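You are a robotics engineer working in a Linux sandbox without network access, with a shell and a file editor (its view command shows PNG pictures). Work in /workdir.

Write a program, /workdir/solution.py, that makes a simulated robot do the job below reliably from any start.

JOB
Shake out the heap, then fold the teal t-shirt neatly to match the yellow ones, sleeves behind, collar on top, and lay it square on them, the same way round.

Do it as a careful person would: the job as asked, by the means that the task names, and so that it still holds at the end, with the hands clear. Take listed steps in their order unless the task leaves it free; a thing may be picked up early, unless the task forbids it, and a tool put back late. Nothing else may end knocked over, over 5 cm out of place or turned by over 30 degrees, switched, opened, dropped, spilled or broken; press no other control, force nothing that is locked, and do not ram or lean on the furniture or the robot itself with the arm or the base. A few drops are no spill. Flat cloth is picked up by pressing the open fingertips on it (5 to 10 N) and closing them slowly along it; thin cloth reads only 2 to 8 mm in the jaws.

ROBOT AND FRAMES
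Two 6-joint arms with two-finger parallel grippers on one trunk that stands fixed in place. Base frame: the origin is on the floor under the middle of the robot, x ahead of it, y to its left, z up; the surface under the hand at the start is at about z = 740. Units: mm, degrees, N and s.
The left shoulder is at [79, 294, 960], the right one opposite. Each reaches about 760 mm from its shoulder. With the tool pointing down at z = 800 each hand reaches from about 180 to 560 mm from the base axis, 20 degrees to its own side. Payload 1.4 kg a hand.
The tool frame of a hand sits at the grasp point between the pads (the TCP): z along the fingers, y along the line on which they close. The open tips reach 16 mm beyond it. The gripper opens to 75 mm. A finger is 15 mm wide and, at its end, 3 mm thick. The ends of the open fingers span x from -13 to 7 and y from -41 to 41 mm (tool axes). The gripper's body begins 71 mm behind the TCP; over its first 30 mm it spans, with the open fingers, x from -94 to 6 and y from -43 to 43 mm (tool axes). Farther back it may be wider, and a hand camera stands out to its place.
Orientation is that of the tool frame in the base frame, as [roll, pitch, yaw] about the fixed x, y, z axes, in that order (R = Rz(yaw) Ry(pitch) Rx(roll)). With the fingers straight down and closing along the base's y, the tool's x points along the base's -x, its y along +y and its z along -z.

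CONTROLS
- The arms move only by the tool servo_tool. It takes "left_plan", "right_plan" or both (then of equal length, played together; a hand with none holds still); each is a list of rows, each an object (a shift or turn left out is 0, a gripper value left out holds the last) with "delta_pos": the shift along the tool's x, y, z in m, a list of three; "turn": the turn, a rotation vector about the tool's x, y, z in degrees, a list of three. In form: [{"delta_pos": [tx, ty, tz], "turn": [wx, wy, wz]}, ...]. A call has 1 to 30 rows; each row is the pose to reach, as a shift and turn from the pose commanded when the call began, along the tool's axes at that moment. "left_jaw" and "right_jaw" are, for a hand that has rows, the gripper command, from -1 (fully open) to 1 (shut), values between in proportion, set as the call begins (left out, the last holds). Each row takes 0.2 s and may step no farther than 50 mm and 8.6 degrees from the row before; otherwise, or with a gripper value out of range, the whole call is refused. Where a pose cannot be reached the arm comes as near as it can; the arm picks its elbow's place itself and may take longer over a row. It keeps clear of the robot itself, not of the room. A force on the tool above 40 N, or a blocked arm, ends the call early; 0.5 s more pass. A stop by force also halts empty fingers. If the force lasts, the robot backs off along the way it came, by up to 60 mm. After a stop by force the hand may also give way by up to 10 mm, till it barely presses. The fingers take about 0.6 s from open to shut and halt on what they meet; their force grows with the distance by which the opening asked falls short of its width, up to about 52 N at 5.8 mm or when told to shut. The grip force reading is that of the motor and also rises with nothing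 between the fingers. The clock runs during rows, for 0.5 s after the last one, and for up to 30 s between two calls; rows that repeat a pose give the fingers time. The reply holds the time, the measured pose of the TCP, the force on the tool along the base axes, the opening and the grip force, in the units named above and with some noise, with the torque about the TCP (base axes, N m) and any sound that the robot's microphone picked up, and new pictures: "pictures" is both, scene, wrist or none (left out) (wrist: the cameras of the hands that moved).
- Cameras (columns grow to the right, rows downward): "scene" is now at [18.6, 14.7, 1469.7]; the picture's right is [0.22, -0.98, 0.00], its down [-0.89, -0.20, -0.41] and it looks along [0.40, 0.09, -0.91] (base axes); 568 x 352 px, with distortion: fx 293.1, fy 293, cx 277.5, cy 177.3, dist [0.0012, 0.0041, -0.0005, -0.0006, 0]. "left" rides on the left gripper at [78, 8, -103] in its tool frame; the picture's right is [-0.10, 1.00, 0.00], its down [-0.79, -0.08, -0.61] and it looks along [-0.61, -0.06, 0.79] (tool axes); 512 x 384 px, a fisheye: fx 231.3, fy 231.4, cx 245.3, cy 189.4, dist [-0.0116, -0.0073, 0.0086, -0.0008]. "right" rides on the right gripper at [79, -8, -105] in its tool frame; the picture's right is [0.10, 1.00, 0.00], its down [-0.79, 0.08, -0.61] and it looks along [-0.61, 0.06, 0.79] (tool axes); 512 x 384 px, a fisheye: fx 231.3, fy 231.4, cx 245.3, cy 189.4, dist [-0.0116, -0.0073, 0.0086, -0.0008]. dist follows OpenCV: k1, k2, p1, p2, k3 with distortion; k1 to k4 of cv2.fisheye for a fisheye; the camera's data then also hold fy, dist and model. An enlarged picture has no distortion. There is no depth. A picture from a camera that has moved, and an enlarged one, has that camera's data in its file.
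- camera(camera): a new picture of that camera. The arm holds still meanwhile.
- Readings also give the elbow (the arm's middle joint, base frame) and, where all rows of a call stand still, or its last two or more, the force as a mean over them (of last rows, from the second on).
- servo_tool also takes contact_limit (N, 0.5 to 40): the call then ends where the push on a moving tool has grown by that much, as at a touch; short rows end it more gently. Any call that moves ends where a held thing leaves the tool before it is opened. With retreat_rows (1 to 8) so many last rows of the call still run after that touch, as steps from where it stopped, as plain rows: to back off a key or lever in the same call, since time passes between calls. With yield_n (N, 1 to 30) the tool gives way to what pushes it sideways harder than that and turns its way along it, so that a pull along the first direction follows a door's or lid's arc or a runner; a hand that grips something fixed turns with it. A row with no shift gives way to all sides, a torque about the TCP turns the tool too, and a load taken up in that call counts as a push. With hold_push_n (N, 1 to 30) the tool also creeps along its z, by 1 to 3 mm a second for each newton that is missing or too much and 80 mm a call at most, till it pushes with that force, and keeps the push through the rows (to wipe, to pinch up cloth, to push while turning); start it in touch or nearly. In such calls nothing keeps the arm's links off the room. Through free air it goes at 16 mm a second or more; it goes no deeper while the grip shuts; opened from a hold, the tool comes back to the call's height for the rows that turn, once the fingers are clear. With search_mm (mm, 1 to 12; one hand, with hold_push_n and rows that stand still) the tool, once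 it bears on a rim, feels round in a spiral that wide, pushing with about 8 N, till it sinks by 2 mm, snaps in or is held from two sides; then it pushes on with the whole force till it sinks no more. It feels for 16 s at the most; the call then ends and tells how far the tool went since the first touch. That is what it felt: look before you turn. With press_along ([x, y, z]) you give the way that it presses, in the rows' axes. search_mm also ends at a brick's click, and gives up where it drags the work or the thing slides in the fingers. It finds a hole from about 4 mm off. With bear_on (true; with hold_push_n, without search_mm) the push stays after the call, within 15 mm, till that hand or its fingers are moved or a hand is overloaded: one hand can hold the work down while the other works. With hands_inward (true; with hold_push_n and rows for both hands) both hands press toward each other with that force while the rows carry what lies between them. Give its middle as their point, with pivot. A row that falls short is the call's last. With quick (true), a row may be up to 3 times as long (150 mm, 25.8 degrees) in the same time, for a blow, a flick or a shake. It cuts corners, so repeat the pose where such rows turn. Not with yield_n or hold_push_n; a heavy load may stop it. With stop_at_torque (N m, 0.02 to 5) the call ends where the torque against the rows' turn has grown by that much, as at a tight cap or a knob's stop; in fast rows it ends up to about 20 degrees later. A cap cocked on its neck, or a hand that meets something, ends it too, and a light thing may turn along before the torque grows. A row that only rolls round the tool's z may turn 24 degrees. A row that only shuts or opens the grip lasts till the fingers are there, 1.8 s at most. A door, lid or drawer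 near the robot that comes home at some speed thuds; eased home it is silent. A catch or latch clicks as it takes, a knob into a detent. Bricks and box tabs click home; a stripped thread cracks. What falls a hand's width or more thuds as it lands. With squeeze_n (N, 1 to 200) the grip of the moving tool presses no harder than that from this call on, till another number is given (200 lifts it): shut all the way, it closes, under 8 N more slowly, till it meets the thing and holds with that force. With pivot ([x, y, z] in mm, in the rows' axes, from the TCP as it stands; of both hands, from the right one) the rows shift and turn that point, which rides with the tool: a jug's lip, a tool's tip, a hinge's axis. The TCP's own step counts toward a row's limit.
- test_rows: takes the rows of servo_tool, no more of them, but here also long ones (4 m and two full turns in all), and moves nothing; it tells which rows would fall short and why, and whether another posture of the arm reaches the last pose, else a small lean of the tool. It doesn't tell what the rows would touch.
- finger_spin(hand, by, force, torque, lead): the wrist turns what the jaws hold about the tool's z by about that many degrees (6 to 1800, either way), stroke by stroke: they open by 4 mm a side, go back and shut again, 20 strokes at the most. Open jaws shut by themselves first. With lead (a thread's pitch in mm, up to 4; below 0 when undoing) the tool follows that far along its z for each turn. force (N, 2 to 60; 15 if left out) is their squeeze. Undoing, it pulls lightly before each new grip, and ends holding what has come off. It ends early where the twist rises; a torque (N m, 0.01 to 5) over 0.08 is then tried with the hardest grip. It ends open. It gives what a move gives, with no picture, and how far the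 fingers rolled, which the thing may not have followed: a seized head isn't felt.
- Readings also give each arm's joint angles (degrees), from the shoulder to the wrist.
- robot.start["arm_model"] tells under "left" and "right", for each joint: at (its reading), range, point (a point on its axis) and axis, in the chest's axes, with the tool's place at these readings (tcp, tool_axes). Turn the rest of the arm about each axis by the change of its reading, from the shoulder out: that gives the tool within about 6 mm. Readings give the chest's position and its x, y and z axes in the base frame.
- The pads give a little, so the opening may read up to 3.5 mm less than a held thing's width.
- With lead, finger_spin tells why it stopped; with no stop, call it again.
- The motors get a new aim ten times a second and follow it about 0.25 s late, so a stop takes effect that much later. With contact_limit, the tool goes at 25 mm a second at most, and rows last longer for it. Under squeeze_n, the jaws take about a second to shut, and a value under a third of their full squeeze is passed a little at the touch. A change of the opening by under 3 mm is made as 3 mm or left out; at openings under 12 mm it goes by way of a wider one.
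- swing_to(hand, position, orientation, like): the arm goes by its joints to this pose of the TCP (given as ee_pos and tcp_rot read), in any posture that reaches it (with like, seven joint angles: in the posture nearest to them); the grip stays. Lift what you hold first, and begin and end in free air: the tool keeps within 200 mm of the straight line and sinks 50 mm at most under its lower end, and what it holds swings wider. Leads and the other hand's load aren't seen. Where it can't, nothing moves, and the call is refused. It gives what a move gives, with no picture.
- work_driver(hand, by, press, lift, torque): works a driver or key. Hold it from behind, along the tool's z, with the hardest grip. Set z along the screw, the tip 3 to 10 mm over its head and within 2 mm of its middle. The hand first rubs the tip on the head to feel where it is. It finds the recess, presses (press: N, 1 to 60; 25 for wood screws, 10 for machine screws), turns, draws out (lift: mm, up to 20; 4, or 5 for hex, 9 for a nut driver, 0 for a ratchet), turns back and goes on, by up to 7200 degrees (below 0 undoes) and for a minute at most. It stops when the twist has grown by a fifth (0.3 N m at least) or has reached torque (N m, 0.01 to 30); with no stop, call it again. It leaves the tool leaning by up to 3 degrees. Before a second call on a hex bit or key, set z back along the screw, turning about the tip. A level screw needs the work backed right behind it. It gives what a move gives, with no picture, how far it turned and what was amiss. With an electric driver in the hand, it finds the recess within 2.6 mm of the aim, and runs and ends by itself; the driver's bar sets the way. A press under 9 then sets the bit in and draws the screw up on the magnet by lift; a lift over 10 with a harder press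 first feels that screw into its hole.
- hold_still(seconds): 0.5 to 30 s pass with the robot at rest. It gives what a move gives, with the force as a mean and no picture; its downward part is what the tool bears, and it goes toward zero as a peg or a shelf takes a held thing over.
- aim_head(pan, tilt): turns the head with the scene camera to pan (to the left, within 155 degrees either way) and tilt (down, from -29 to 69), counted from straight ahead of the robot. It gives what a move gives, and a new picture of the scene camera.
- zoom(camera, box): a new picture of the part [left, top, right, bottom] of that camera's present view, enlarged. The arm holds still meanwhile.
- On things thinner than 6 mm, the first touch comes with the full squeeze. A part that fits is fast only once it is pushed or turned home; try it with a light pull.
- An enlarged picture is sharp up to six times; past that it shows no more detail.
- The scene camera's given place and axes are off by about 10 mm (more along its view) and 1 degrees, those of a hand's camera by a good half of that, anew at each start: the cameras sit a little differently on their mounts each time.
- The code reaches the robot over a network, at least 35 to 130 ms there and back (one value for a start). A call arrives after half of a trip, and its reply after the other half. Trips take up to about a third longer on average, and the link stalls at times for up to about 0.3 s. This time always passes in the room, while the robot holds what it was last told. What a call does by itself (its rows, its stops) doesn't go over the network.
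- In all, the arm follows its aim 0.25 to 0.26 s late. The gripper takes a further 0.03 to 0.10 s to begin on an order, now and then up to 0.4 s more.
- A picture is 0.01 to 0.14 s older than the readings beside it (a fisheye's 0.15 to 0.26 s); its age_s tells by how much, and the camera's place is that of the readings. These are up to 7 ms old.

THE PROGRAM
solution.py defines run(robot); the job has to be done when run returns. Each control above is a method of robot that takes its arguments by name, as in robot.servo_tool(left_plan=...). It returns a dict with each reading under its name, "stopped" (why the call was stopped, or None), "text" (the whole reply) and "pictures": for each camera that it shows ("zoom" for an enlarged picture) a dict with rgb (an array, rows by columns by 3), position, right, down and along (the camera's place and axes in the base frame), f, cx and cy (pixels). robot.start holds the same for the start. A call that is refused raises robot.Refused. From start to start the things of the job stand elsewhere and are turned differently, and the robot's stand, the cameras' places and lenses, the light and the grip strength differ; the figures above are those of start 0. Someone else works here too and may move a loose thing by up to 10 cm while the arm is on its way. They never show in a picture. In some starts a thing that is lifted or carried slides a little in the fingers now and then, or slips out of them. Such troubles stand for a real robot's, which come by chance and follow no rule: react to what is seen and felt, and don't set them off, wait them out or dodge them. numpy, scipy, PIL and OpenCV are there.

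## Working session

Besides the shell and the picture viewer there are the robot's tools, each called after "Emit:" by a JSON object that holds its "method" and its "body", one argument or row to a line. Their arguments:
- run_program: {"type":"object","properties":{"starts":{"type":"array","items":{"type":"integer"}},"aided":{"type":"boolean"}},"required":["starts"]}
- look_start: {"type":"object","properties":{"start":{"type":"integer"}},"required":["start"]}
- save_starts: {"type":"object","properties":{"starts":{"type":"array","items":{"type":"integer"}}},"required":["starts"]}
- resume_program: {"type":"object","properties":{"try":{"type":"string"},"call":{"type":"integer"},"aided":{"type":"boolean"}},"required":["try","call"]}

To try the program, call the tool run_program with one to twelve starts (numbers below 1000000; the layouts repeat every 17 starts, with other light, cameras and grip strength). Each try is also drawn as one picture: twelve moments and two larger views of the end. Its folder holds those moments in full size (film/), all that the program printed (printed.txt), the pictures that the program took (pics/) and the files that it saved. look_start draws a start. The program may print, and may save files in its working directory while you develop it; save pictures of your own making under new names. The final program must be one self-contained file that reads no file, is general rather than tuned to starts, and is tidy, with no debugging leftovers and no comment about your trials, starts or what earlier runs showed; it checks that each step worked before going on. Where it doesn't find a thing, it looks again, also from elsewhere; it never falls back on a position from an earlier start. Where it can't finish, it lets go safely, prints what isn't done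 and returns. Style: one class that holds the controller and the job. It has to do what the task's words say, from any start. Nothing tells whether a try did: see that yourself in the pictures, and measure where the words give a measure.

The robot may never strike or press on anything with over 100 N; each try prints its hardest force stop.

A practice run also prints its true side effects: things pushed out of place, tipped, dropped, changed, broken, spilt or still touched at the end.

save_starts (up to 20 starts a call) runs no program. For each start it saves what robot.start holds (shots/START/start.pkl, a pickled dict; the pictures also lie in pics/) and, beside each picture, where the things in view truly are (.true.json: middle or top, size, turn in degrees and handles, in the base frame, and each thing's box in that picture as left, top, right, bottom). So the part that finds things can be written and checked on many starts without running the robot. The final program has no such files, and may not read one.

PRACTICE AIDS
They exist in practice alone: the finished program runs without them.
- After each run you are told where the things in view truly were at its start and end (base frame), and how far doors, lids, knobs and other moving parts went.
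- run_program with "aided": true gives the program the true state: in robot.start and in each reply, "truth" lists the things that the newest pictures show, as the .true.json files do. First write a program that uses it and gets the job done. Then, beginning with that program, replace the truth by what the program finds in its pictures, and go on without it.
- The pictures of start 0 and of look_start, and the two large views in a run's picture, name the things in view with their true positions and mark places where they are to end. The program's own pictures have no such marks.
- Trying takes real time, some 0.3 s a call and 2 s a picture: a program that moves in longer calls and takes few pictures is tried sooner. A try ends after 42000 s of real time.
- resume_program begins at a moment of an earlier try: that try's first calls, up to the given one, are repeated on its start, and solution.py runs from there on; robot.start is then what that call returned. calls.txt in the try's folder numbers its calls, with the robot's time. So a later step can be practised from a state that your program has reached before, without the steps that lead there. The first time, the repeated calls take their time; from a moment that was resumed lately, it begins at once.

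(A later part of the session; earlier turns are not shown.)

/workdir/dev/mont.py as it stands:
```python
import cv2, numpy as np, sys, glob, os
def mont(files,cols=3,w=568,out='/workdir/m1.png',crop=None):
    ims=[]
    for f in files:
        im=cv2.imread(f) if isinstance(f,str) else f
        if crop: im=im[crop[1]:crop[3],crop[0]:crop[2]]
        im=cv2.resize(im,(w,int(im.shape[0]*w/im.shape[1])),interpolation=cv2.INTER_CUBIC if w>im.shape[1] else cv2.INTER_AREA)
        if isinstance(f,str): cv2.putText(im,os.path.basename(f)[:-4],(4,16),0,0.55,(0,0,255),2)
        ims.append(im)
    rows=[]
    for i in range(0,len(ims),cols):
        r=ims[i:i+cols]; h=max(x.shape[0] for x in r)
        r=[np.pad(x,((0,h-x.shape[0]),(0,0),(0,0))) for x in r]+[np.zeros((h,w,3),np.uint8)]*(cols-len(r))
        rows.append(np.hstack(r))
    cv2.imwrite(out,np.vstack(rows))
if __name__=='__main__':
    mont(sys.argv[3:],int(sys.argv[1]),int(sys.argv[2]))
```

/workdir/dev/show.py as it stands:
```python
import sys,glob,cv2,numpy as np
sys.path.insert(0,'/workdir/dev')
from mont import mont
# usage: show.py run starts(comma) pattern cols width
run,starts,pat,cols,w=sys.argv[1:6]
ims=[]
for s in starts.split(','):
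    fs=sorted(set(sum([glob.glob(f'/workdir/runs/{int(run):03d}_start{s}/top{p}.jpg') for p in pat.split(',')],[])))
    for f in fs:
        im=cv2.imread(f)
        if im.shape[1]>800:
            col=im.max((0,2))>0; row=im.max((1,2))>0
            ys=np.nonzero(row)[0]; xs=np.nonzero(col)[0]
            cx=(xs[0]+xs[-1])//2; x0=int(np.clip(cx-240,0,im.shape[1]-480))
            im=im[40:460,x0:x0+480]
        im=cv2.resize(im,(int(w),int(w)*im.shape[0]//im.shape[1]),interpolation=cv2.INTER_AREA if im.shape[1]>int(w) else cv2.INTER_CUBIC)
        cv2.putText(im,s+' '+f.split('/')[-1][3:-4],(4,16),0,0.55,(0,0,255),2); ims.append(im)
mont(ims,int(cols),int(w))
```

```bash
cd /workdir/dev; cat p_see.py p_see2.py p_hand.py p_pile.py p_op.py
```

```text
    # ------------------------------------------------------------------ seeing

    def calibrate(self):
        """Find how the head camera sits on its mount from the edges of the robot's own base plate."""
        pictures = []
        for pan, tilt in ((-35, 64), (45, 64), (8, 69)):
            self.reply = self.robot.aim_head(pan=pan, tilt=tilt)
            pictures.append(self.reply["pictures"]["scene"])
        corners = np.array([[PLATE_FRONT, -PLATE_HALF, PLATE_TOP], [PLATE_FRONT, PLATE_HALF, PLATE_TOP],
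                            [PLATE_BACK, PLATE_HALF, PLATE_TOP], [PLATE_BACK, -PLATE_HALF, PLATE_TOP]])
        sides = [(corners[i], corners[(i + 1) % 4], n) for i, n in enumerate((90, 40, 90, 40))]
        rim = np.vstack([np.linspace(a, b, n + 2)[1:-1] for a, b, n in sides])
        outward = np.vstack([np.tile(np.cross(b - a, UP) / np.linalg.norm(b - a), (n, 1)) for a, b, n in sides])

        def edge_points(picture, reach):
            view = View(picture, self.mount)
            pixels = view.project(rim)
            along = view.project(rim + np.cross(UP, outward)) - pixels
            normal = along[:, ::-1] * [-1, 1] / np.linalg.norm(along, axis=1)[:, None]
            offsets = np.arange(-reach - 3, reach + 3.1, 0.25)
            probe = (pixels[:, None] + normal[:, None] * offsets[:, None]).astype(np.float32)
            green = cv2.GaussianBlur(view.rgb[..., 1].astype(np.float32), (0, 0), 0.7)
            line = cv2.remap(green, probe[..., 0], probe[..., 1], cv2.INTER_CUBIC, borderMode=cv2.BORDER_REPLICATE)
            rise = (line[:, 16:-8] - line[:, 8:-16]) * (line[:, 24:] > 1.5 * line[:, :-24] + 10)
            best = rise.argmax(1)
            found = pixels + normal * offsets[12 + best][:, None]
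            good = (rise.max(1) > 12) & (best > 0) & (best < rise.shape[1] - 1)
            good &= ((found > 5) & (found < np.array(green.shape[::-1]) - 6)).all(1)
            return picture, rim[good], found[good], normal[good]

        def misfit(mount, seen):
            gaps = [((View(p, mount).project(points) - found) * normal).sum(1) for p, points, found, normal in seen]
            return np.concatenate(gaps + [0.3 * mount / [1, 1, 1, 10, 10, 15]])

        for reach in (26, 12, 5, 2):
            seen = [edge_points(p, reach) for p in pictures]
            fit = least_squares(misfit, self.mount, args=(seen,), loss="cauchy", f_scale=reach / 6,
                                x_scale=[1, 1, 1, 10, 10, 10])
            self.mount = fit.x
        if (np.abs(fit.fun) < 0.7).sum() < 120:
            raise Trouble("the base plate was not seen well enough to calibrate the head camera")
        return View(pictures[-1], self.mount)

    def find_table(self, view):
        """The table's far, right and near edges, as offsets along its own axes."""
        depths, sides = np.arange(60.0, 860, 2), np.arange(-520.0, 560, 2)

        def slopes(angle):
            axes = np.stack([unit(angle), unit(angle + 90)], 1)
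            flat = np.stack(np.meshgrid(depths, sides, indexing="ij"), -1) @ axes.T
            colour = view.sample(np.dstack([flat, np.full(flat.shape[:2], TABLE)])).astype(np.float32) + 1
            bare = (colour.min(-1) > 0.62 * colour.max(-1)) & (colour.max(-1) > 40) & (flat[..., 0] > 195)
            bare = cv2.erode(bare.astype(np.uint8), np.ones((9, 9), np.uint8))
            gray = cv2.GaussianBlur(np.log(colour[..., 0]), (0, 0), 1.0)
            return axes, bare, [np.clip(g, -0.015, 0.015) * bare for g in np.gradient(gray)]

        def far_edge(angle):
            darker = -slopes(angle)[2][0][:, sides > -200].mean(1) * (depths > 520)
            return darker.max(), angle, depths[darker.argmax()]

        angle = max(far_edge(a) for a in np.arange(-30, 31, 2.0))[1]
        _, angle, self.table_far = max(far_edge(a) for a in angle + np.arange(-1.5, 1.6, 0.5))
        self.table_axes, bare, (deeper, leftward) = slopes(angle)
        top = (depths > self.table_far - 380) & (depths < self.table_far - 10)
        self.table_right = sides[(leftward[top].mean(0) * (sides < 50)).argmax()]
        front = np.abs(deeper[:, sides > self.table_right]).sum(1) / (bare[:, sides > self.table_right].sum(1) + 60)
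        front *= (depths < self.table_far - 480) & (depths > self.table_far - 540)
        self.table_near = depths[front.argmax()] if front.max() > 0.004 else self.table_far - 520

    def enlarge(self, points):
        """An enlarged picture from the head camera that shows these points."""
        pixels = self.head.project(points)
        size = np.array(self.head.rgb.shape[1::-1])
        low, high = np.clip(pixels.min(0), 0, size - 20), np.clip(pixels.max(0), 20, size)
        self.reply = self.reply | self.robot.zoom(camera="scene", box=[int(v) for v in (*low, *high)])
        return View(self.reply["pictures"]["zoom"], self.mount)

    def top_view(self, low, high, height=2.0):
        """The table between two corners as seen from above, on the map's grid, and which cells are hidden."""
        view = self.enlarge([at((x, y), height) for x in (low[0], high[0]) for y in (low[1], high[1])])
        points = np.dstack([MAP, np.full(MAP.shape[:2], TABLE + height)])
        rgb = view.sample(points)
        share = (PLATE_TOP - TABLE - height) / (view.position[2] - TABLE - height)
        over = MAP + (view.position[:2] - MAP) * share
        hidden = (over[..., 0] < PLATE_FRONT + 3) & (np.abs(over[..., 1]) < PLATE_HALF + 3) | (rgb.max(-1) == 0)
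        return rgb, hidden

    def see_cloth(self, height=2.0):
        """The teal cloth from above: its colours, its cells and the points of its visible outline."""
        points = np.dstack([MAP, np.full(MAP.shape[:2], TABLE)])
        self.reply = self.reply | self.robot.camera(camera="scene")
        self.head = View(self.reply["pictures"]["scene"], self.mount)
        on_table = np.abs(MAP @ self.table_axes[:, 0] - self.table_far + 300) < 305
        rough = largest(teal(self.head.sample(points)) & on_table)
        if rough.sum() * CELL**2 < 4000:
            raise Trouble("the teal t-shirt is not in view")
        rgb, hidden = self.top_view(MAP[rough].min(0) - 25, MAP[rough].max(0) + 25, height)
        cells = teal(rgb) & on_table
        cells = ndimage.binary_dilation(ndimage.binary_fill_holes(largest(cells)), np.ones((3, 3)))
        rim = max(cv2.findContours(cells.astype(np.uint8), cv2.RETR_EXTERNAL, cv2.CHAIN_APPROX_NONE)[0], key=len)[::3, 0, ::-1]
        rim = rim[~ndimage.binary_dilation(hidden, iterations=4)[tuple(rim.T)]]
        self.rim_distance = CELL * (ndimage.distance_transform_edt(~cells) - ndimage.distance_transform_edt(cells))
        return rgb, cells, MAP[tuple(rim.T)]

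    @staticmethod
    def find_print(rgb, cells):
        """The pose of the shirt's chest by its print, and the marks that were seen (pattern, base); or None."""
        inner = ndimage.binary_erosion(cells, iterations=3)
        moon = largest(yellow(rgb) & inner)
        if moon.sum() * CELL**2 < 1100:
            return None
        red = rgb[..., 0].astype(float)
        labels, count = ndimage.label((red > 2.2 * np.median(red[inner]) + 15) & inner & ~ndimage.binary_dilation(moon, iterations=2))
        stars = np.array([MAP[labels == i].mean(0) for i in range(1, count + 1) if 45 < (labels == i).sum() * CELL**2 < 450])
        centre, best = MAP[moon].mean(0), None
        for star in stars:
            angle = heading(star - centre) - heading(PRINT[1] - PRINT[0])
            gaps = np.linalg.norm((centre + (PRINT[1:] - PRINT[0]) @ axes_of(angle).T)[:, None] - stars, axis=-1)
            seen = gaps.min(1) < 14
            if seen[0] and seen.sum() > (1 if best is None else len(best[0]) - 1):
                best = PRINT[np.r_[True, seen]], np.vstack([centre, stars[gaps.argmin(1)[seen]]])
        if best is None:
            return None
        own, found = (points - points.mean(0) for points in best)
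        angle = np.degrees(np.arctan2((own[:, 0] * found[:, 1] - own[:, 1] * found[:, 0]).sum(), (own * found).sum()))
        return np.r_[best[1].mean(0) + axes_of(angle) @ (MIDDLE - best[0].mean(0)), angle, 0, 0], best

    @staticmethod
    def fit_shirt(rim, pose, marks):
        """Fit the pattern, less what is folded under, to the outline and the print.

        Returns the pose, the creases and how far each point of the outline lies outside that shape. The
        creases map a side (1, -1) to its v at the hem and the shoulder, and 0 to the cross fold's u at v = -95 and 95.
        """
        u, v = to_pattern(pose, rim).T
        creases = {}
        for side in (1, -1):
            if (side * v).max() < 205:
                edge = side * v[(side * v > 50) & (np.abs(u - 320) < 60)]
                creases[side] = np.full(2, np.median(edge) if len(edge) else 95.0)
        if u.min() > 110:
            creases[0] = np.full(2, np.percentile(u, 10))

        def gaps(values):
            points = to_pattern(values[:5], rim)
            (u, v), beyond = points.T, outside(PATTERN, points)
            for side, (first, second) in zip(creases, values[5:].reshape(-1, 2)):
                line = side * v - first - (second - first) * u / LENGTH if side else first + (second - first) * (v + 95) / 190 - u
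                beyond = np.maximum(beyond, line)
            return beyond

        def misfit(values, scale):
            return np.r_[np.arctan(gaps(values) / scale) * (40 / len(rim)) ** 0.5, (to_base(values[:5], marks[0]) - marks[1]).ravel() / 4,
                         values[3:5] / 2.5, (values[5:] - start[5:]) / 100]

        values = start = np.concatenate([pose, *creases.values()])
        for scale in (12.0, 4.0):
            values = least_squares(misfit, values, args=(scale,)).x
        return values[:5], dict(zip(creases, values[5:].reshape(-1, 2))), gaps(values)

    def calibrate_hand(self, hand):
        """Find how a hand's camera sits on its mount from where it sees the open fingertips."""
        picture, (tip, rot) = self.reply["pictures"][hand], self.measured(hand)
        corners = np.array([tip + rot @ [10.0, side * (self.reply[hand + "_width"] / 2 + 1.5), -1.0] for side in (-1, 1)])
        shade = np.log(picture["rgb"].max(-1).astype(np.float32) + 10)
        found = []
        for side, (u, v) in zip((-1, 1), View(picture).project(corners).astype(int)):
            wedge = np.array([[-2, 0], [2, 0], [2 + 13, 18], [-4.5, 18]]) * [side, 1] + [16, 8]
            pattern = cv2.fillPoly(np.ones((25 * 4, 33 * 4), np.float32), [np.int32(wedge * 4 + 2)], 0)
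            pattern = cv2.GaussianBlur(cv2.resize(pattern, (33, 25), interpolation=cv2.INTER_AREA), (0, 0), 0.7)
            score = cv2.matchTemplate(shade[v - 45:v + 55, u - 50:u + 50], pattern, cv2.TM_CCOEFF_NORMED)
            if score.max() < 0.7:
                return
            peak = np.maximum(score - score.max() + 0.02, 0)
            found.append(np.array(ndimage.center_of_mass(peak))[::-1] + [u - 50 + 16, v - 45 + 8])
        fit = least_squares(lambda mount: np.r_[(View(picture, mount).project(corners) - found).ravel(),
                                                0.5 * mount / [0.6, 0.6, 0.6, 6, 6, 6]], np.zeros(6))
        if fit.cost < 4:
            self.hand_mounts[hand] = fit.x

    def locate(self, hand, height=2.0):
        """How the fingertips truly lie against their reading: a shift and a turn, or None if it can't be told.

        The cloth's outline in the hand's picture is matched to the head camera's last map of it.
        """
        self.quality = None
        view, tip = View(self.reply["pictures"][hand], self.hand_mounts[hand]), self.measured(hand)[0]
        cloth = cv2.morphologyEx(teal(view.rgb).astype(np.uint8), cv2.MORPH_OPEN, np.ones((5, 5), np.uint8))
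        cloth = ndimage.binary_fill_holes(cloth)
        red = cv2.GaussianBlur(view.rgb[..., 0].astype(np.float32), (0, 0), 0.8)
        rows, columns = (index[::3] for index in np.nonzero(cloth & ~ndimage.binary_erosion(cloth)))
        inward = np.stack([g[rows, columns] for g in np.gradient(cv2.GaussianBlur(cloth.astype(np.float32), (0, 0), 2))], 1)[:, ::-1]
        inward /= np.linalg.norm(inward, axis=1)[:, None] + 1e-6
        pixels, offsets = np.c_[columns, rows], np.arange(-3, 6.1, 0.5)
        probe = (pixels[:, None] - inward[:, None] * offsets[:, None]).astype(np.float32)
        line = cv2.remap(red, probe[..., 0], probe[..., 1], cv2.INTER_LINEAR) if len(pixels) else np.zeros((0, len(offsets)))
        rise = np.maximum(np.gradient(line, axis=1), 0) ** 2 + 1e-6
        pixels = pixels - inward * ((rise * offsets).sum(1) / rise.sum(1))[:, None]
        rays = view.rays(pixels[line[:, -1] > 1.5 * line[:, 0] + 25]) @ view.axes.T
        rays = rays[rays[:, 2] < -0.25]
        if len(rays) < 40:
            return None

        def gaps(error):
            turn = Rotation.from_rotvec(error[3:], degrees=True)
            eye, seen = tip + error[:3] + turn.apply(view.position - tip), turn.apply(rays)
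            reach = (TABLE + height - eye[2]) / np.minimum(seen[:, 2], -0.05)
            cells = (eye[:2] + seen[:, :2] * reach[:, None] - MAP[0, 0]).T / CELL
            return ndimage.map_coordinates(self.rim_distance, cells, order=1, mode="nearest") / (1 + (reach / 300) ** 2)

        def misfit(error, scale):
            return np.r_[np.arctan(gaps(error) / scale) * (30 / len(rays)) ** 0.5, error / [7, 7, 4, 2.5, 2.5, 3]]

        error = np.zeros(6)
        for scale in (8.0, 3.0, 1.5):
            error = least_squares(misfit, error, args=(scale,), x_scale=[3, 3, 3, 1, 1, 1]).x
        self.quality = (np.abs(gaps(error)) < 2.5).mean(), len(rays)
        if self.quality[0] < 0.4 or np.linalg.norm(error[:3]) > 30:
            return None
        return error[:3], Rotation.from_rotvec(error[3:], degrees=True).as_matrix()

    def face(self, spot):
        """Turn the head to a spot on the table."""
        tilt = np.degrees(np.arctan2(730, np.hypot(*spot)))
        self.reply = self.robot.aim_head(pan=round(heading(spot)), tilt=round(min(tilt + 4, 69)))
        self.head = View(self.reply["pictures"]["scene"], self.mount)

    def rough_pile(self, view):
        """The map cells that show the yellow pile; the yellow in the teal shirt's print is left out."""
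        rgb = view.sample(np.dstack([MAP, np.full(MAP.shape[:2], TABLE + PILE_HEIGHT - 2)]))
        on_table = np.abs(MAP @ self.table_axes[:, 0] - self.table_far + 270) < 275
        return largest(yellow(rgb) & on_table & ~ndimage.binary_fill_holes(teal(rgb)))

    @staticmethod
    def fit_pile(rgb, cells, hidden):
        """The middle of the top yellow shirt and the heading of its collar, and the share of its outline that fits."""
        rim = max(cv2.findContours(cells.astype(np.uint8), cv2.RETR_EXTERNAL, cv2.CHAIN_APPROX_NONE)[0], key=len)[::3, 0, ::-1]
        rim = MAP[tuple(rim[~ndimage.binary_dilation(hidden, iterations=4)[tuple(rim.T)]].T)]
        seen = MAP[cells][::40]

        def gaps(pose, points):
            return outside(PILE, (points - pose[:2]) @ axes_of(pose[2]))

        def misfit(pose, scale):
            return np.r_[np.arctan(gaps(pose, rim) / scale), np.maximum(gaps(pose, seen) - 10, 0) / 20]

        def collar(pose):
            angles = np.linspace(-55, 55, 23)
            arcs = [np.c_[96 - radius * np.cos(np.radians(angles)), radius * np.sin(np.radians(angles))] for radius in np.arange(48, 78, 2.0)]
            places = (np.array(arcs) @ axes_of(pose[2]).T + pose[:2] - MAP[0, 0]) / CELL
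            shade = np.median(ndimage.map_coordinates(np.log(rgb[..., 0] + 5.0), np.moveaxis(places, -1, 0), order=1), axis=1)
            return ((shade[:-6] + shade[6:]) / 2 - shade[3:-3]).max()

        fits = []
        for angle in range(-180, 180, 45):
            pose = np.r_[MAP[cells].mean(0) + 10 * unit(angle), angle]
            for scale in (15.0, 4.0):
                fit = least_squares(misfit, pose, args=(scale,), max_nfev=15)
                pose = fit.x
            fits.append((fit.cost / len(rim) - 3 * collar(pose), pose, collar(pose)))
        fits.sort(key=lambda fit: fit[0])
        _, pose, _ = fits[0]
        note('pile', [(round(a, 2), round(wrap(b[2])), round(c, 3)) for a, b, c in fits[:4]])
        return np.r_[pose[:2], wrap(pose[2])], (np.abs(gaps(pose, rim)) < 6).sum() * 3 * CELL / 700

    def find_pile(self):
        self.face((400, 400))
        cells = self.rough_pile(self.head)
        if cells.sum() * CELL**2 < 6000:
            raise Trouble("the yellow pile is not in view")
        centre = MAP[cells].mean(0)
        self.park(centre)
        self.face(centre)
        rgb, hidden = self.top_view(centre - 190, centre + 190, PILE_HEIGHT - 2)
        pile, share = self.fit_pile(rgb, ndimage.binary_fill_holes(largest(yellow(rgb))), hidden)
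        note('PILE', pile, share, [t for t in self.reply.get('truth', []) if 'yellow' in t['name']][:1])
        self.snap('pile', rgb, marks=PILE @ axes_of(pile[2]).T + pile[:2])
        return pile

    # ------------------------------------------------------------------ handling cloth

    def give(self, hand, force):
        """The shift and turn that must be commanded beyond a touch for the soft arm to press so hard on the table."""
        model, tip = self.arm_model[hand], self.measured(hand)[0]
        rot, origin, columns = np.eye(3), np.array(self.reply["chest position"], float), []
        for before, now, point, axis in zip(model["at"], self.reply[hand + "_joint angles"], model["point"], model["axis"]):
            if any(axis):
                columns.append(np.r_[np.cross(rot @ axis, tip - origin - rot @ point), rot @ axis])
                turn = Rotation.from_rotvec(np.multiply(axis, now - before), degrees=True).as_matrix()
                origin, rot = origin + rot @ (point - turn @ point), rot @ turn
        jacobian = np.array(columns).T
        motion = jacobian @ (JOINT_GIVE * jacobian[2] * -force)
        return motion[:3], Rotation.from_rotvec(motion[3:]).as_matrix()

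    def plan_grip(self, tracks, start=None):
        """Plan to reach the first point of each track, follow the track and draw back."""
        whole = {}
        for hand, track in tracks.items():
            (first, yaw, wish), (last, last_yaw, _) = track[0], track[-1]
            over = np.r_[max(first[0], 215), first[1], first[2] + 100]
            middle = (self.command[hand][0] + over) / 2
            middle[0], middle[2] = max(middle[0], 260), max(middle[2], 900)
            clear = np.r_[max(last[0], 215), last[1], last[2] + 70]
            whole[hand] = [way(middle, yaw, tilt=10), way(over, yaw), (first + 40 * UP, yaw, wish), *track, way(clear, last_yaw),
                           *self.rest_track(hand, clear, last_yaw)]
        return self.plan(whole, start)

    def take_aim(self, goals, height):
        """From just above their goals, see where the hands truly are; returns the goals as the arms will read them."""
        aims = {}
        for hand, (tip, rot) in goals.items():
            seen = self.locate(hand, height)
            note('  aim', hand[0], None if seen is None else (seen[0], Rotation.from_matrix(rot.T @ seen[1] @ rot).as_rotvec(degrees=True)), self.quality)
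            if seen is not None:
                self.errors[hand] = seen[0]
                slope = (seen[1] @ self.measured(hand)[1])[2, 1]
                across = np.cross(rot[:, 1], UP)
                level = Rotation.from_rotvec(across * np.clip(rot[2, 1] - slope, -0.07, 0.07)).as_matrix() @ rot
                if posture(hand, tip, level[None])[0][0] > 1:
                    rot = level
            aims[hand] = tip - self.errors[hand], rot
        return aims

    def pinch(self, aims, opening, force=9.0):
        """Press the open fingertips on the cloth and close them along it; a hand that misses tries again."""
        for attempt in range(3):
            for rise in (10.0, 2.0):
                self.move({h: [(tip + rise * UP + (self.command[h][0] - self.measured(h)[0]) * [1, 1, 0], rot)]
                           for h, (tip, rot) in aims.items()}, step=25, opening=opening + 8 * attempt)
            self.log(' low', aims)
            press = {}
            for hand, (tip, rot) in aims.items():
                shift, turn = self.give(hand, force + 3 * attempt)
                lag = np.clip(self.measured(hand)[0][2] - tip[2] - 2, 0, 20)
                press[hand] = [(self.command[hand][0] - lag * UP + shift, turn @ rot)]
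            self.move(press, step=10)
            self.log(' press', aims)
            self.jaws(aims, 0)
            self.log(' shut', aims)
            note('   off', {h: self.measured(h)[0] - aims[h][0] for h in aims})
            self.move({h: [(tip + 2 * UP, rot)] for h, (tip, rot) in aims.items()}, step=25)
            aims = {h: aim for h, aim in aims.items() if not self.holds(h)}
            if not aims:
                return
            self.move({h: [(tip + 25 * UP, rot)] for h, (tip, rot) in aims.items()}, opening=opening + 8 * attempt + 8)
        raise Trouble("the fingers closed on nothing")

    def handle(self, tracks, opening=30.0, step=30.0, peeks=(), release=45.0, height=2.0, force=9.0, watched=None):
        """Pinch the cloth at the first point of each track, lead it along, let go and park."""
        poses, cost = self.plan_grip(tracks)
        note('plan', round(cost), {h: [ang(r) for p, r in poses[h][3:-3]] for h in poses})
        self.move({h: p[:3] for h, p in poses.items()}, opening=opening, rest=2, pictures="wrist")
        poses = {h: p[1:] for h, p in poses.items()}
        self.pinch(self.take_aim({h: p[2] for h, p in poses.items()}, height), opening, force)
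        poses = {h: [(tip - self.errors[h], rot) for tip, rot in p[:-2]] + p[-2:] for h, p in poses.items()}
        first = 3
        for k in peeks:
            self.move({h: p[first:k + 3] for h, p in poses.items()}, step=step)
            first = k + 3
            self.log('at%d' % k, poses)
            self.peek('peek')
        if first < len(next(iter(poses.values()))) - 3:
            self.move({h: p[first:-3] for h, p in poses.items()}, step=step)
        self.log('end', poses)
        self.jaws(poses, release)
        self.move({h: p[-3:None if watched is None else -2] for h, p in poses.items()})
        self.park(watched)
```

```bash
cd /workdir/dev; cat x_b1.py x_b2.py x_k1.py x_run.py x_dbg.py x_top.py | cut -c1-260; grep -n "def " x_j2.py; sed -n '/def see_pile/,/^$/p' x_j2.py; cat off.py build.sh; cut -c1-200 x_ids.py
```

```text
    def flip_fold(self, pose, side, goal, top=350, us=(30, 395), width=88, travel=350, peeks=()):
        """goal: the pose face down; the pinched crease ends on its -side"""
        tracks = {}
        end, ahead = to_base(goal, (212, -side * width)), -side * unit(goal[2] + 90)
        first = to_base(pose, (212, side * width))
        start = end - travel * ahead
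        path = [(first, pose[2], 70), (first, pose[2], 160), ((first + start) / 2, (pose[2] + goal[2]) / 2, 260), (start, goal[2], top)]
        path += [(end - d * travel * ahead, goal[2], z * top) for d, z in ((0.85, 0.9), (0.62, 0.68), (0.4, 0.45), (0.2, 0.22), (0.06, 0.08), (0, 0.02))]
        for hand, u, st in (('right', us[0], -4), ('left', us[1], 4)):
            tracks[hand] = [way(at(to_base(pose, (u, side * width)), 0), pose[2], 6, roll_play=1)]
            tracks[hand] += [way(at(c + (u + st - 212) * unit(a), z), a, 12, roll_play=40 if z > 20 else 12) for c, a, z in path]
        self.handle(tracks, peeks=peeks, release=35)

    def fold_over(self, pose, side, grips, width=88, ridge=0, rise=0.7, peeks=(), slack=4):
        tracks = {}
        for hand, (u, v) in grips.items():
            r = v - width
            tracks[hand] = [way(at(to_base(pose, (u, side * v)), 0), pose[2] + ridge, 20, roll_play=1)]
            for a in (30, 60, 90, 120, 150, 180):
                c, s = unit(a)
                tracks[hand].append(way(at(to_base(pose, (u, side * (width + r * c + slack * a / 180))), rise * r * s + 10 * a / 180), pose[2] + ridge, 25, roll_play=30 if a < 180 else 12))
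        self.handle(tracks, peeks=peeks, release=35)

    def half_over(self, pose, grips, ridge=90, rise=0.5, crease=215, peeks=(), opening=30):
        tracks = {}
        for hand, (u, v) in grips.items():
            r = u - crease
            tracks[hand] = [way(at(to_base(pose, (u, v)), 1), pose[2] + ridge, 20, roll_play=1)]
            for a in (30, 60, 90, 120, 150, 180):
                c, s = unit(a)
                tracks[hand].append(way(at(to_base(pose, (crease + r * c, v)), rise * r * s + 18 * a / 180), pose[2] + ridge, 25, roll_play=35 if a < 180 else 25))
        self.handle(tracks, peeks=peeks, release=35, opening=opening, height=5)

    def drag(self, pose, goal, grips, height=10, n=6, ridge=0):
        tracks = {}
        for hand, uv in grips.items():
            track = []
            for s in np.linspace(0, 1, n + 1):
                p = pose + (goal - pose) * s
                p[3:] = pose[3:]
                h = 0 if s == 0 else 3 if s == 1 else height
                track.append(way(at(to_base(p, uv), h), p[2] + ridge, roll_play=1 if s == 0 else 20))
            tracks[hand] = track
        self.handle(tracks)

    def look(self, tag, prior=None, height=2.0):
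        rgb, cells, rim = self.see_cloth(height)
        found = self.find_print(rgb, cells)
        if found is None:
            if prior is None:
                self.snap(tag, rgb)
                raise Trouble('no print')
            found = prior, (np.zeros((0, 2)), np.zeros((0, 2)))
        pose, folds, gaps = self.fit_shirt(rim, *found)
        note('LOOK', tag, pose, folds, 'gaps', np.abs(gaps).mean().round(1), gaps.min().round(), gaps.max().round(), 'area', round(cells.sum() * CELL**2), 'prior', prior)
        self.truth()
        self.snap(tag, rgb, pose, folds)
        return pose, folds

    def setup(self):
        if self.reply['time'] > 1:
            self.adrift.update(HANDS)
            self.park()
            self.move(self.plan({h: [way((310, 330 * SIDE[h], 980), 0, 20), way((330, 150 * SIDE[h], 980), 0, 5)] for h in HANDS})[0], opening=75, rest=2, pictures='wrist')
        for h in HANDS:
            if h not in self.reply['pictures']:
                self.jaws([h], 75)
                self.reply = self.reply | self.robot.camera(camera=h)
            self.calibrate_hand(h)
        self.park()
        self.head = self.calibrate()
        self.find_table(self.head)

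    @staticmethod
    def centred(pose, folds):
        mid = (folds[1] - folds[-1]) / 2
        a, b = to_base(pose, [[0, mid[0]], [LENGTH, mid[1]]])
        return np.r_[(a + b) / 2, heading(b - a), pose[3:]], (folds[1] + folds[-1]) / 2

    def transfer(self, pose, folds, pile, lift=75, inset=14, opening=44, peeks=()):
        strip, half = self.centred(pose, folds)
        u = (folds[0].mean() + 435) / 2
        w = half[0] + (half[1] - half[0]) * u / LENGTH - inset
        first = to_base(strip, (u, w))
        a0, a1 = unit(strip[2] + 90), unit(pile[2] + 90)
        last = pile[:2] - 10 * unit(pile[2]) + w * a1
        p0, p1 = first - 150 * a0, last - 150 * a1 - 120 * a1
        d = np.linalg.norm(p1 - p0)
        track = [way(at(first, 1), strip[2], 8, roll_play=1), way(at(first + 5 * a0, 20), strip[2], 10)]
        pts = []
        for s in np.linspace(0, 1, 7)[1:]:
            p = (2 * s**3 - 3 * s**2 + 1) * p0 + (s**3 - 2 * s**2 + s) * d * a0 + (3 * s**2 - 2 * s**3) * p1 + (s**3 - s**2) * d * a1
            t = (6 * s**2 - 6 * s) * (p0 - p1) + (3 * s**2 - 4 * s + 1) * d * a0 + (3 * s**2 - 2 * s) * d * a1
            pts.append((p + 150 * t / np.linalg.norm(t), heading(t) - 90))
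        for p, a in pts:
            togo = np.linalg.norm(last - p)
            track.append(way(at(p, np.interp(togo, [210, 300], [lift + 20, 25])), a, 10))
        track += [way(at(last - d * a1, z), pile[2], 10, roll_play=25 if d else 8) for d, z in ((60, lift + 10), (20, 65), (0, 48))]
        self.handle({'left': track}, peeks=peeks, opening=opening, height=10, release=45, watched=pile[:2])

    def job(self):
        sid = start_id(self.robot)
        P = lambda x, y, a: np.array([x, y, a, 0, 0.])
        near, ridge, hridge = {0: (1, 0, 90), 9: (1, 90, 0), 15: (0, 0, 90), 2: (0, 90, 0), 3: (1, 0, 45), 7: (0, 0, 45), 1: (1, 90, 90), 5: (0, 90, 90)}[sid]
        self.setup()
        pose, _ = self.look('start')
        self.drag(pose, P(410, 35 + (50 if sid == 7 else 0), 72), {'left': (375, 150), 'right': (45, -125)})
        pose, _ = self.look('turned')
        side = -1 if near else 1
        goal = P(355, 40, 85) if near else P(455, 40, 80)
        self.flip_fold(pose, side, goal, peeks=(4,), travel=350 if near else 330)
        pose, folds = self.look('flipped', goal)
        self.fold_over(pose, side, {'right': (20, 146), 'left': (340, 225)}, ridge=ridge, peeks=(3,))
        pose, folds = self.look('strip', pose)
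        pose, _ = self.centred(pose, folds)
        goal = P(415, 30, 180)
        self.drag(pose, goal, {'left': (395, 0), 'right': (70, 0)}, ridge=45)
        pose, folds = self.look('along', goal, 5)
        pose, half = self.centred(pose, folds)
        self.half_over(pose, {'left': (400, 18 - half[1]), 'right': (400, half[1] - 18)}, ridge=hridge, peeks=(3, 5))
        pose, folds = self.look('bundle', None, 10)
        pile = self.find_pile()
        self.face((400, 150))
        pose, folds = self.look('bundle', None, 10)
        self.transfer(pose, folds, pile, peeks=(6, 8))
        self.face(pile[:2])
        self.look('placed', None, 45)

    def zigzag(self, pose, pile, level, path, us=(232, 410), v=100, opening=60, force=9, stretch=14, tilts=(30, -5), roll=0, peeks=(), side=1, release=35):
        """path: (b, z) of the fingertips in the pile's frame"""
        mid = (us[0] + us[1]) / 2
        first = to_base(pose, (mid, side * v))
        along, across = unit(pile[2]), side * unit(pile[2] + 90)
        centre = pile[:2] + (mid - self.crease - 112) * along
        start, top = centre + path[0][0] * across, level + path[0][1]
        pts = [(first, pose[2], 70, 0.3), (first, pose[2], 180, 1), (first, pose[2], 320, 1)]
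        pts += [(first + (start - first) * s, pose[2] + (pile[2] - pose[2]) * s, max(top, 385), 1) for s in (1 / 3, 2 / 3)]
        pts += [(centre + b * across, pile[2], level + z, 1 if k < len(path) - 1 else 0.5) for k, (b, z) in enumerate(path)]
        tracks = {}
        for hand, u, st, tilt in (('right', us[0], -stretch / 2, tilts[0]), ('left', us[1], stretch / 2, tilts[1])):
            tracks[hand] = [way(at(to_base(pose, (u, side * v)), 1), pose[2], 8, tilt, 10, 1)]
            tracks[hand] += [way(at(c + (u + st * k - mid) * unit(a), z), a, 10, tilt, 10, 40 if z > level + 30 else 20, roll=roll if z < level + 100 and c is not first else 0) for c, a, z, k in pts]
        self.handle(tracks, peeks=peeks, release=release, opening=opening, height=4, force=force)


def run(robot):
    c = ShirtFolder(robot)
    try:
        c.job()
    except Trouble as e:
        note('TROUBLE', e)
        c.peek('trouble')

    # ---- development only
    def log(self, tag, hands=()):
        o = '%s t=%.1f real=%.0f' % (tag, self.reply['time'], time.time() - T0)
        for h in hands:
            p, R = self.measured(h)
            o += ' | %s p=%s d=%s F=%s w=%.1f' % (h[0], np.round(p).astype(int), np.round(p - self.command[h][0]).astype(int),
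                np.round(self.reply[h + '_ft_force']).astype(int), self.reply[h + '_width'])
        note(o)

    def snap(self, tag, rgb, pose=None, folds={}, marks=()):
        im = np.ascontiguousarray(rgb[..., ::-1])
        px = lambda p: np.round(((np.asarray(p) - MAP[0, 0]) / CELL)[..., ::-1] * 8).astype(np.int32)
        if pose is not None:
            cv2.polylines(im, [px(to_base(pose, PATTERN))], True, (0, 0, 255), 1, cv2.LINE_AA, 3)
            for s, (a, b) in folds.items():
                cv2.polylines(im, [px(to_base(pose, [[0, s * a], [LENGTH, s * b]] if s else [[a, -95], [b, 95]]))], False, (255, 0, 255), 1, cv2.LINE_AA, 3)
        for m in marks:
            cv2.circle(im, tuple(int(v) for v in px(m[:2])), 20, (0, 255, 255), 1, cv2.LINE_AA, 3)
        im = np.ascontiguousarray(im[::-1, ::-1])
        self.count = getattr(self, 'count', 0) + 1
        cv2.imwrite('top%02d_%s.jpg' % (self.count, tag), im)

    def peek(self, tag):
        self.reply = self.reply | self.robot.zoom(camera='scene', box=[100, 40, 460, 290])
        self.count = getattr(self, 'count', 0) + 1
        cv2.imwrite('top%02d_%s.jpg' % (self.count, tag), self.reply['pictures']['zoom']['rgb'][..., ::-1])

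    def truth(self):
        for t in self.reply.get('truth', []):
            if 'teal' in t['name']:
                note('  truth %s' % {k: t[k] for k in t if k not in ('name', 'corners')})


import time
T0 = time.time()
np.set_printoptions(suppress=True, precision=1, linewidth=200)


def note(*a):
    with open('log.txt', 'a') as f:
        print(*a, file=f)


def ang(R):
    a = Rotation.from_matrix(R @ np.diag([-1, 1, -1.])).as_euler('ZYX', degrees=True)
    return '%d/%d/%d' % (round(a[0]), round(-a[1]), round(a[2]))


def ARM_MODEL(robot):
    return {'left': {'at': [16.33, 13.46, 0.0, 89.55, 77.15, 90.2, 15.82], 'range': [[-148.0, 173.0], [-88.0, 118.0], [0.0, 0.0], [2.0, 175.0], [-88.0, 88.0], [2.0, 178.0], [-118.0, 118.0]], 'point': [[60.0, 300.0, -40.9], [79.2, 294.4, 0.0], [79.2, 294.4, 0.0
            'right': {'at': [45.63, 19.59, 0.0, 79.8, 80.64, 90.58, 44.89], 'range': [[-148.0, 173.0], [-88.0, 118.0], [0.0, 0.0], [2.0, 175.0], [-88.0, 88.0], [2.0, 178.0], [-118.0, 118.0]], 'point': [[60.0, -300.0, -40.9], [74.0, -285.7, 0.0], [74.0, -285.7,
2:    def push(self, pile, shift, turn=0.0, lean=12):
28:    def slide(self, pile, goal, force=7):
49:    def see_pile(self, centre):
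58:    def job(self):
    def see_pile(self, centre):
        self.park(centre)
        self.face(centre)
        rgb, hidden = self.top_view(centre - 190, centre + 190, PILE_HEIGHT - 2)
        pile, share = self.fit_pile(rgb, ndimage.binary_fill_holes(largest(yellow(rgb) & ~ndimage.binary_fill_holes(teal(rgb)))), hidden)
        note('PILE', pile, share, [(t['centre'], t['yaw'] + 90) for t in self.reply.get('truth', []) if 'yellow' in t['name']])
        self.snap('pile', rgb, marks=PILE @ axes_of(pile[2]).T + pile[:2])
        return pile

import pickle
exec(open('/workdir/solution.py').read())
note=lambda *a:print(*a)
def fake(s=0,angle=0,far=700):
    class Rb: start=pickle.load(open(f'/workdir/shots/{s}/start.pkl','rb'))
    c=ShirtFolder(Rb()); c.head=View(Rb.start['pictures']['scene'])
    c.command={h:(c.resting_place(h),orient(0,15)) for h in HANDS}
    c.table_axes=axes_of(angle); c.table_far=far; c.table_near=far-520; c.table_right=-200
    c.handle=lambda tr,**k:show(c,tr)
    return c
def show(c,tr,full=True):
    P=c.plan_grip(tr)
    print('cost',round(P[1]))
    if full:
        for h in P[0]: print('   ',h[0],' '.join('%s'%(ang(r)) for p,r in P[0][h][3:-3]), P[0][h][3][0].round(),P[0][h][-4][0].round())
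    return P[1]
#!/bin/bash
# usage: build.sh out parts...
cd /workdir/dev; out=$1; shift; cat "$@" > $out; python3 -m py_compile $out

IDS={3: [354.1, 171.3, 307.8, -123.0], 84: [253.1, 101.4, 349.7, -179.2], 5002: [284.7, 171.9, 266.8, -37.2], 33: [297.3, 150.0, 309.5, -116.4], 8: [294.8, 157.0, 321.7, -77.4], 500000: [345.0, 287.1,
def start_id(robot):
    q=np.r_[robot.start["left_ee_pos"][:2],robot.start["right_ee_pos"][:2]]
    return min(IDS,key=lambda s:np.abs(q-IDS[s]).sum())
```

```bash
cd /workdir; python3 dev/show.py 018 0,9,15,2,3,7,12,10,1,5,14,13 '*home' 6 300; cat runs/018_start9/log.txt | cut -c1-330; grep -h "slab" runs/018_start*/log.txt | awk 'NR%4==1||NR%4==2' | paste - -
```

```text
VARIANT {'path': [(110, 335, 1), (95, 298, 1), (-20, 235, 1), (-140, 180, 1), (-102, 158, 0.9), (-40, 126, 0.6), (12, 86, 0.3), (52, 40, 0.1), (74, 10, 0)], 'du': 20, 'u2': 400, 'twist': 20}
LOOK start [434.  -37.9  -7.5  -0.2  -0.2] {} gaps 0.4 -2.0 1.0 area 159561 prior None
  truth {'centre': [451.0, -39.0, 742.0], 'top_z': 750.0, 'own_corners': [[243.0, 156.0, 742.0], [200.0, -174.0, 742.0], [532.0, -304.0, 743.0], [598.0, 196.0, 743.0]], 'lies_open': 1.0, 'neck': [652.0, -65.0, 742.0]}
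plan 48 {'left': ['-97/5/0', '-97/5/0', '-97/5/0', '-97/5/10', '-77/5/10', '-56/5/10', '-35/10/0', '-35/5/0', '-35/0/0', '-35/0/0', '-35/0/0', '-35/-5/0'], 'right': ['-97/-15/0', '-97/-15/0', '-97/-15/0', '-97/-10/10', '-77/-5/20', '-56/0/40', '-35/5/60', '-35/5/50', '-35/5/30', '-35/5/20', '-35/5/10', '-35/5/0']}
  aim l (array([-0.4, 10.8, -1.9]), array([ 1.6,  5.7, -3.9])) (np.float64(0.9605263157894737), 304)
  aim r (array([-1.4, -2.7, -0.2]), array([-0. , -0.7, -1.9])) (np.float64(0.8385416666666666), 192)
 low t=18.9 real=46 | l p=[463  98 757] d=[ 5 -2 13] F=[0 0 3] w=29.4 | r p=[ 423 -184  747] d=[3 0 5] F=[-1  1  4] w=30.4
 press t=20.6 real=101 | l p=[456 102 739] d=[16 -7 35] F=[-6  4 13] w=29.4 | r p=[ 422 -184  740] d=[20  6 23] F=[-3  0 12] w=30.4
 shut t=26.2 real=341 | l p=[460 102 739] d=[19 -7 35] F=[-4  3 12] w=2.9 | r p=[ 422 -181  741] d=[20  8 23] F=[-2 -1  9] w=4.2
   off {'left': array([-1. ,  3. , -2.8]), 'right': array([-1. ,  3.2,  0.3])}
end t=35.9 real=734 | l p=[258 -48 755] d=[4 0 4] F=[-4  8  1] w=2.6 | r p=[ 507 -202  754] d=[1 8 5] F=[-10  -1   0] w=3.5
pile [(np.float64(-0.16), -22, np.float64(0.097)), (np.float64(-0.16), -22, np.float64(0.097)), (np.float64(0.29), 154, np.float64(0.009)), (np.float64(0.29), 154, np.float64(0.009))]
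PILE [497.8 348.6 -22.4] 0.8807142857142857 [{'name': 'folded yellow t-shirt', 'centre': [499.0, 355.0, 771.0], 'size': [189.0, 229.0, 21.0], 'yaw': -112.0, 'tilt': 0, 'foot_top_z': [761.0, 782.0]}]
slide [497.8 348.6 -22.4] [399.7 244.1   8. ] 1 ['-32/0/0', '-17/0/0', '-2/0/0']
touch t=49.1 real=837 | l p=[495 348 795] d=[ 2 -2 12] F=[-1  0  2] w=74.6
press t=51.0 real=842 | l p=[491 348 775] d=[ 8 -1 21] F=[-5 -1  6] w=74.6
slid t=53.2 real=851 | l p=[398 256 776] d=[14 14 22] F=[ 5  5 14] w=74.2
pile [(np.float64(-0.23), 2, np.float64(0.106)), (np.float64(-0.23), 2, np.float64(0.106)), (np.float64(0.24), 179, np.float64(0.007)), (np.float64(0.24), 179, np.float64(0.007))]
PILE [406.7 274.9   2.5] 1.0092857142857143 [([407.0, 277.0, 771.0], 3.0), ([419.0, 288.0, 750.0], 0.0)]
LOOK halved [ 383.1 -136.2   54.1   -1.    -1.1] {0: array([217. , 211.3])} gaps 6.4 -35.0 15.0 area 80696 prior None
  truth {'centre': [438.0, -50.0, 747.0], 'top_z': 770.0, 'own_corners': [[362.0, 116.0, 745.0], [613.0, -65.0, 750.0], [594.0, -162.0, 741.0], [292.0, 59.0, 741.0]], 'lies_open': 0.54, 'neck': [508.0, 41.0, 744.0]}
plan 81 {'right': ['54/20/0', '54/25/0', '54/25/10', '54/30/20', '44/30/30', '33/35/50', '12/45/60', '12/30/60', '22/25/50', '22/25/40', '21/25/30', '16/25/30', '11/25/30', '7/25/40', '5/30/40'], 'left': ['54/-10/0', '54/-5/0', '54/-5/-10', '54/0/-20', '44/5/-30', '43/5/-40', '42/15/-40', '32/15/-30', '22/5/-30', '22/0/-20', '21
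  aim r (array([ 3.1,  1.4, -0.5]), array([ 0.1, -0.1, -1.5])) (np.float64(0.6084905660377359), 212)
  aim l (array([ 6.4,  8.2, -2.2]), array([-0.9, -2.2, -1.1])) (np.float64(0.45871559633027525), 218)
 low t=75.0 real=950 | r p=[310 -66 749] d=[1 1 6] F=[-2  0  4] w=59.5 | l p=[406  60 755] d=[ 4 -1 10] F=[1 0 2] w=59.8
 press t=76.5 real=1020 | r p=[310 -65 744] d=[16 16 23] F=[-2 -2 16] w=59.5 | l p=[406  61 749] d=[ 18 -11  37] F=[-5  4 14] w=59.5
 shut t=82.1 real=1357 | r p=[317 -60 744] d=[23 20 23] F=[-3 -2 15] w=6.1 | l p=[413  54 748] d=[ 25 -18  36] F=[-1  2 12] w=5.4
   off {'right': array([7.4, 6.1, 2.5]), 'left': array([ 8.8, -8.3,  5.1])}
end t=95.0 real=2175 | r p=[305 335 802] d=[ 0 -4 10] F=[ -5 -13   3] w=4.5 | l p=[476 343 806] d=[ 1 -6 12] F=[ 0 -1  3] w=5.1
JUDGE left [92, 97, 92] right [-95, -92, -89] near [-111, -110, -109] far [97, 94, 112]
LAID centre [-15.   1.  12.] top 40.0 neck [101.  -7.   3.] corners [[79.0, 22.0, 1.0], [76.0, -11.0, 1.0], [-7.0, 57.0, 0.0], [0.0, -29.0, 9.0]] open 0.28
   slab [  0.   2. -11.] 1
   slab [ 13.  13. -32.] -2
  option 0 70.0 -10 [476.5 271.5  -8. ] 34 31 ['102/15/-10', '102/15/-20', '97/20/-20', '92/15/-20', '92/15/-20']
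down t=115.0 real=2479 | l p=[248 305 748] d=[-5 -2  2] F=[1 1 2] w=0.0
near t=116.4 real=2482 | l p=[265 306 756] d=[-6 -2 -2] F=[ 4  1 -2] w=0.0
pushed t=118.3 real=2551 | l p=[370 330 759] d=[-5  3  1] F=[-4 -2  3] w=0.0
STACK [479.2 268.3 -11.3] expected [476.5 271.5  -8. ] [([477.0, 265.0, 771.0], -12.0), ([481.0, 266.0, 750.0], -13.0)]
  option 90 80.0 -7 [499.7 345.6 -18.5] 20 5 ['79/20/0', '79/20/0', '75/25/0', '71/25/0', '71/25/0']
down t=127.8 real=2646 | l p=[431 140 754] d=[ 1 -3  8] F=[-1  1  2] w=74.6
near t=129.0 real=2707 | l p=[433 155 752] d=[-1 -5 -6] F=[ 6 -4 -2] w=74.6
pushed t=130.8 real=2804 | l p=[441 257 750] d=[-5 -5 -8] F=[ 7 -3 -2] w=74.6
STACK [491.5 353.  -12.6] expected [499.7 345.6 -18.5] [([490.0, 356.0, 771.0], -15.0), ([492.0, 342.0, 750.0], -15.0)]
GOAL [497.8 348.6 -22.4]
JUDGE left [103, 102, 91] right [-86, -90, -95] near [-111, -113, -117] far [93, 93, 103]
HOME centre [-17.   2.  12.] top 40.0 neck [ 97. -13.   2.] corners [[77.0, 17.0, 1.0], [73.0, -16.0, 1.0], [-7.0, 58.0, 0.0], [-4.0, -29.0, 9.0]] open 0.28
   slab [ -2.   3. -11.] -2
   slab [  3. -11. -32.] -2
   slab [  2.   1. -11.] -1	   slab [ 16.  11. -32.] -3
   slab [ -0.   1. -11.] 1	   slab [ 13.  10. -32.] -2
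   slab [  2.   3. -11.] -1	   slab [ 14.  10. -32.] -3
   slab [ -0.   1. -11.] 1	   slab [ 10.   1. -32.] -2
   slab [  3.  -1. -11.] 1	   slab [ 15.  10. -32.] -2
   slab [  2.  -1. -11.] 0	   slab [ 12.   3. -32.] -2
   slab [ -0.   1. -11.] 1	   slab [ 10.   7. -32.] -2
   slab [  0.   2. -11.] -3	   slab [  8.   3. -32.] -5
   slab [  1.   0. -11.] 0	   slab [  8.   1. -32.] -2
   slab [  2.   0. -11.] 1	   slab [ 13.   5. -32.] -2
   slab [  1.  -0. -11.] 0	   slab [ 14.   9. -32.] -2
   slab [  0.   2. -11.] 1	   slab [ 13.  13. -32.] -2
```

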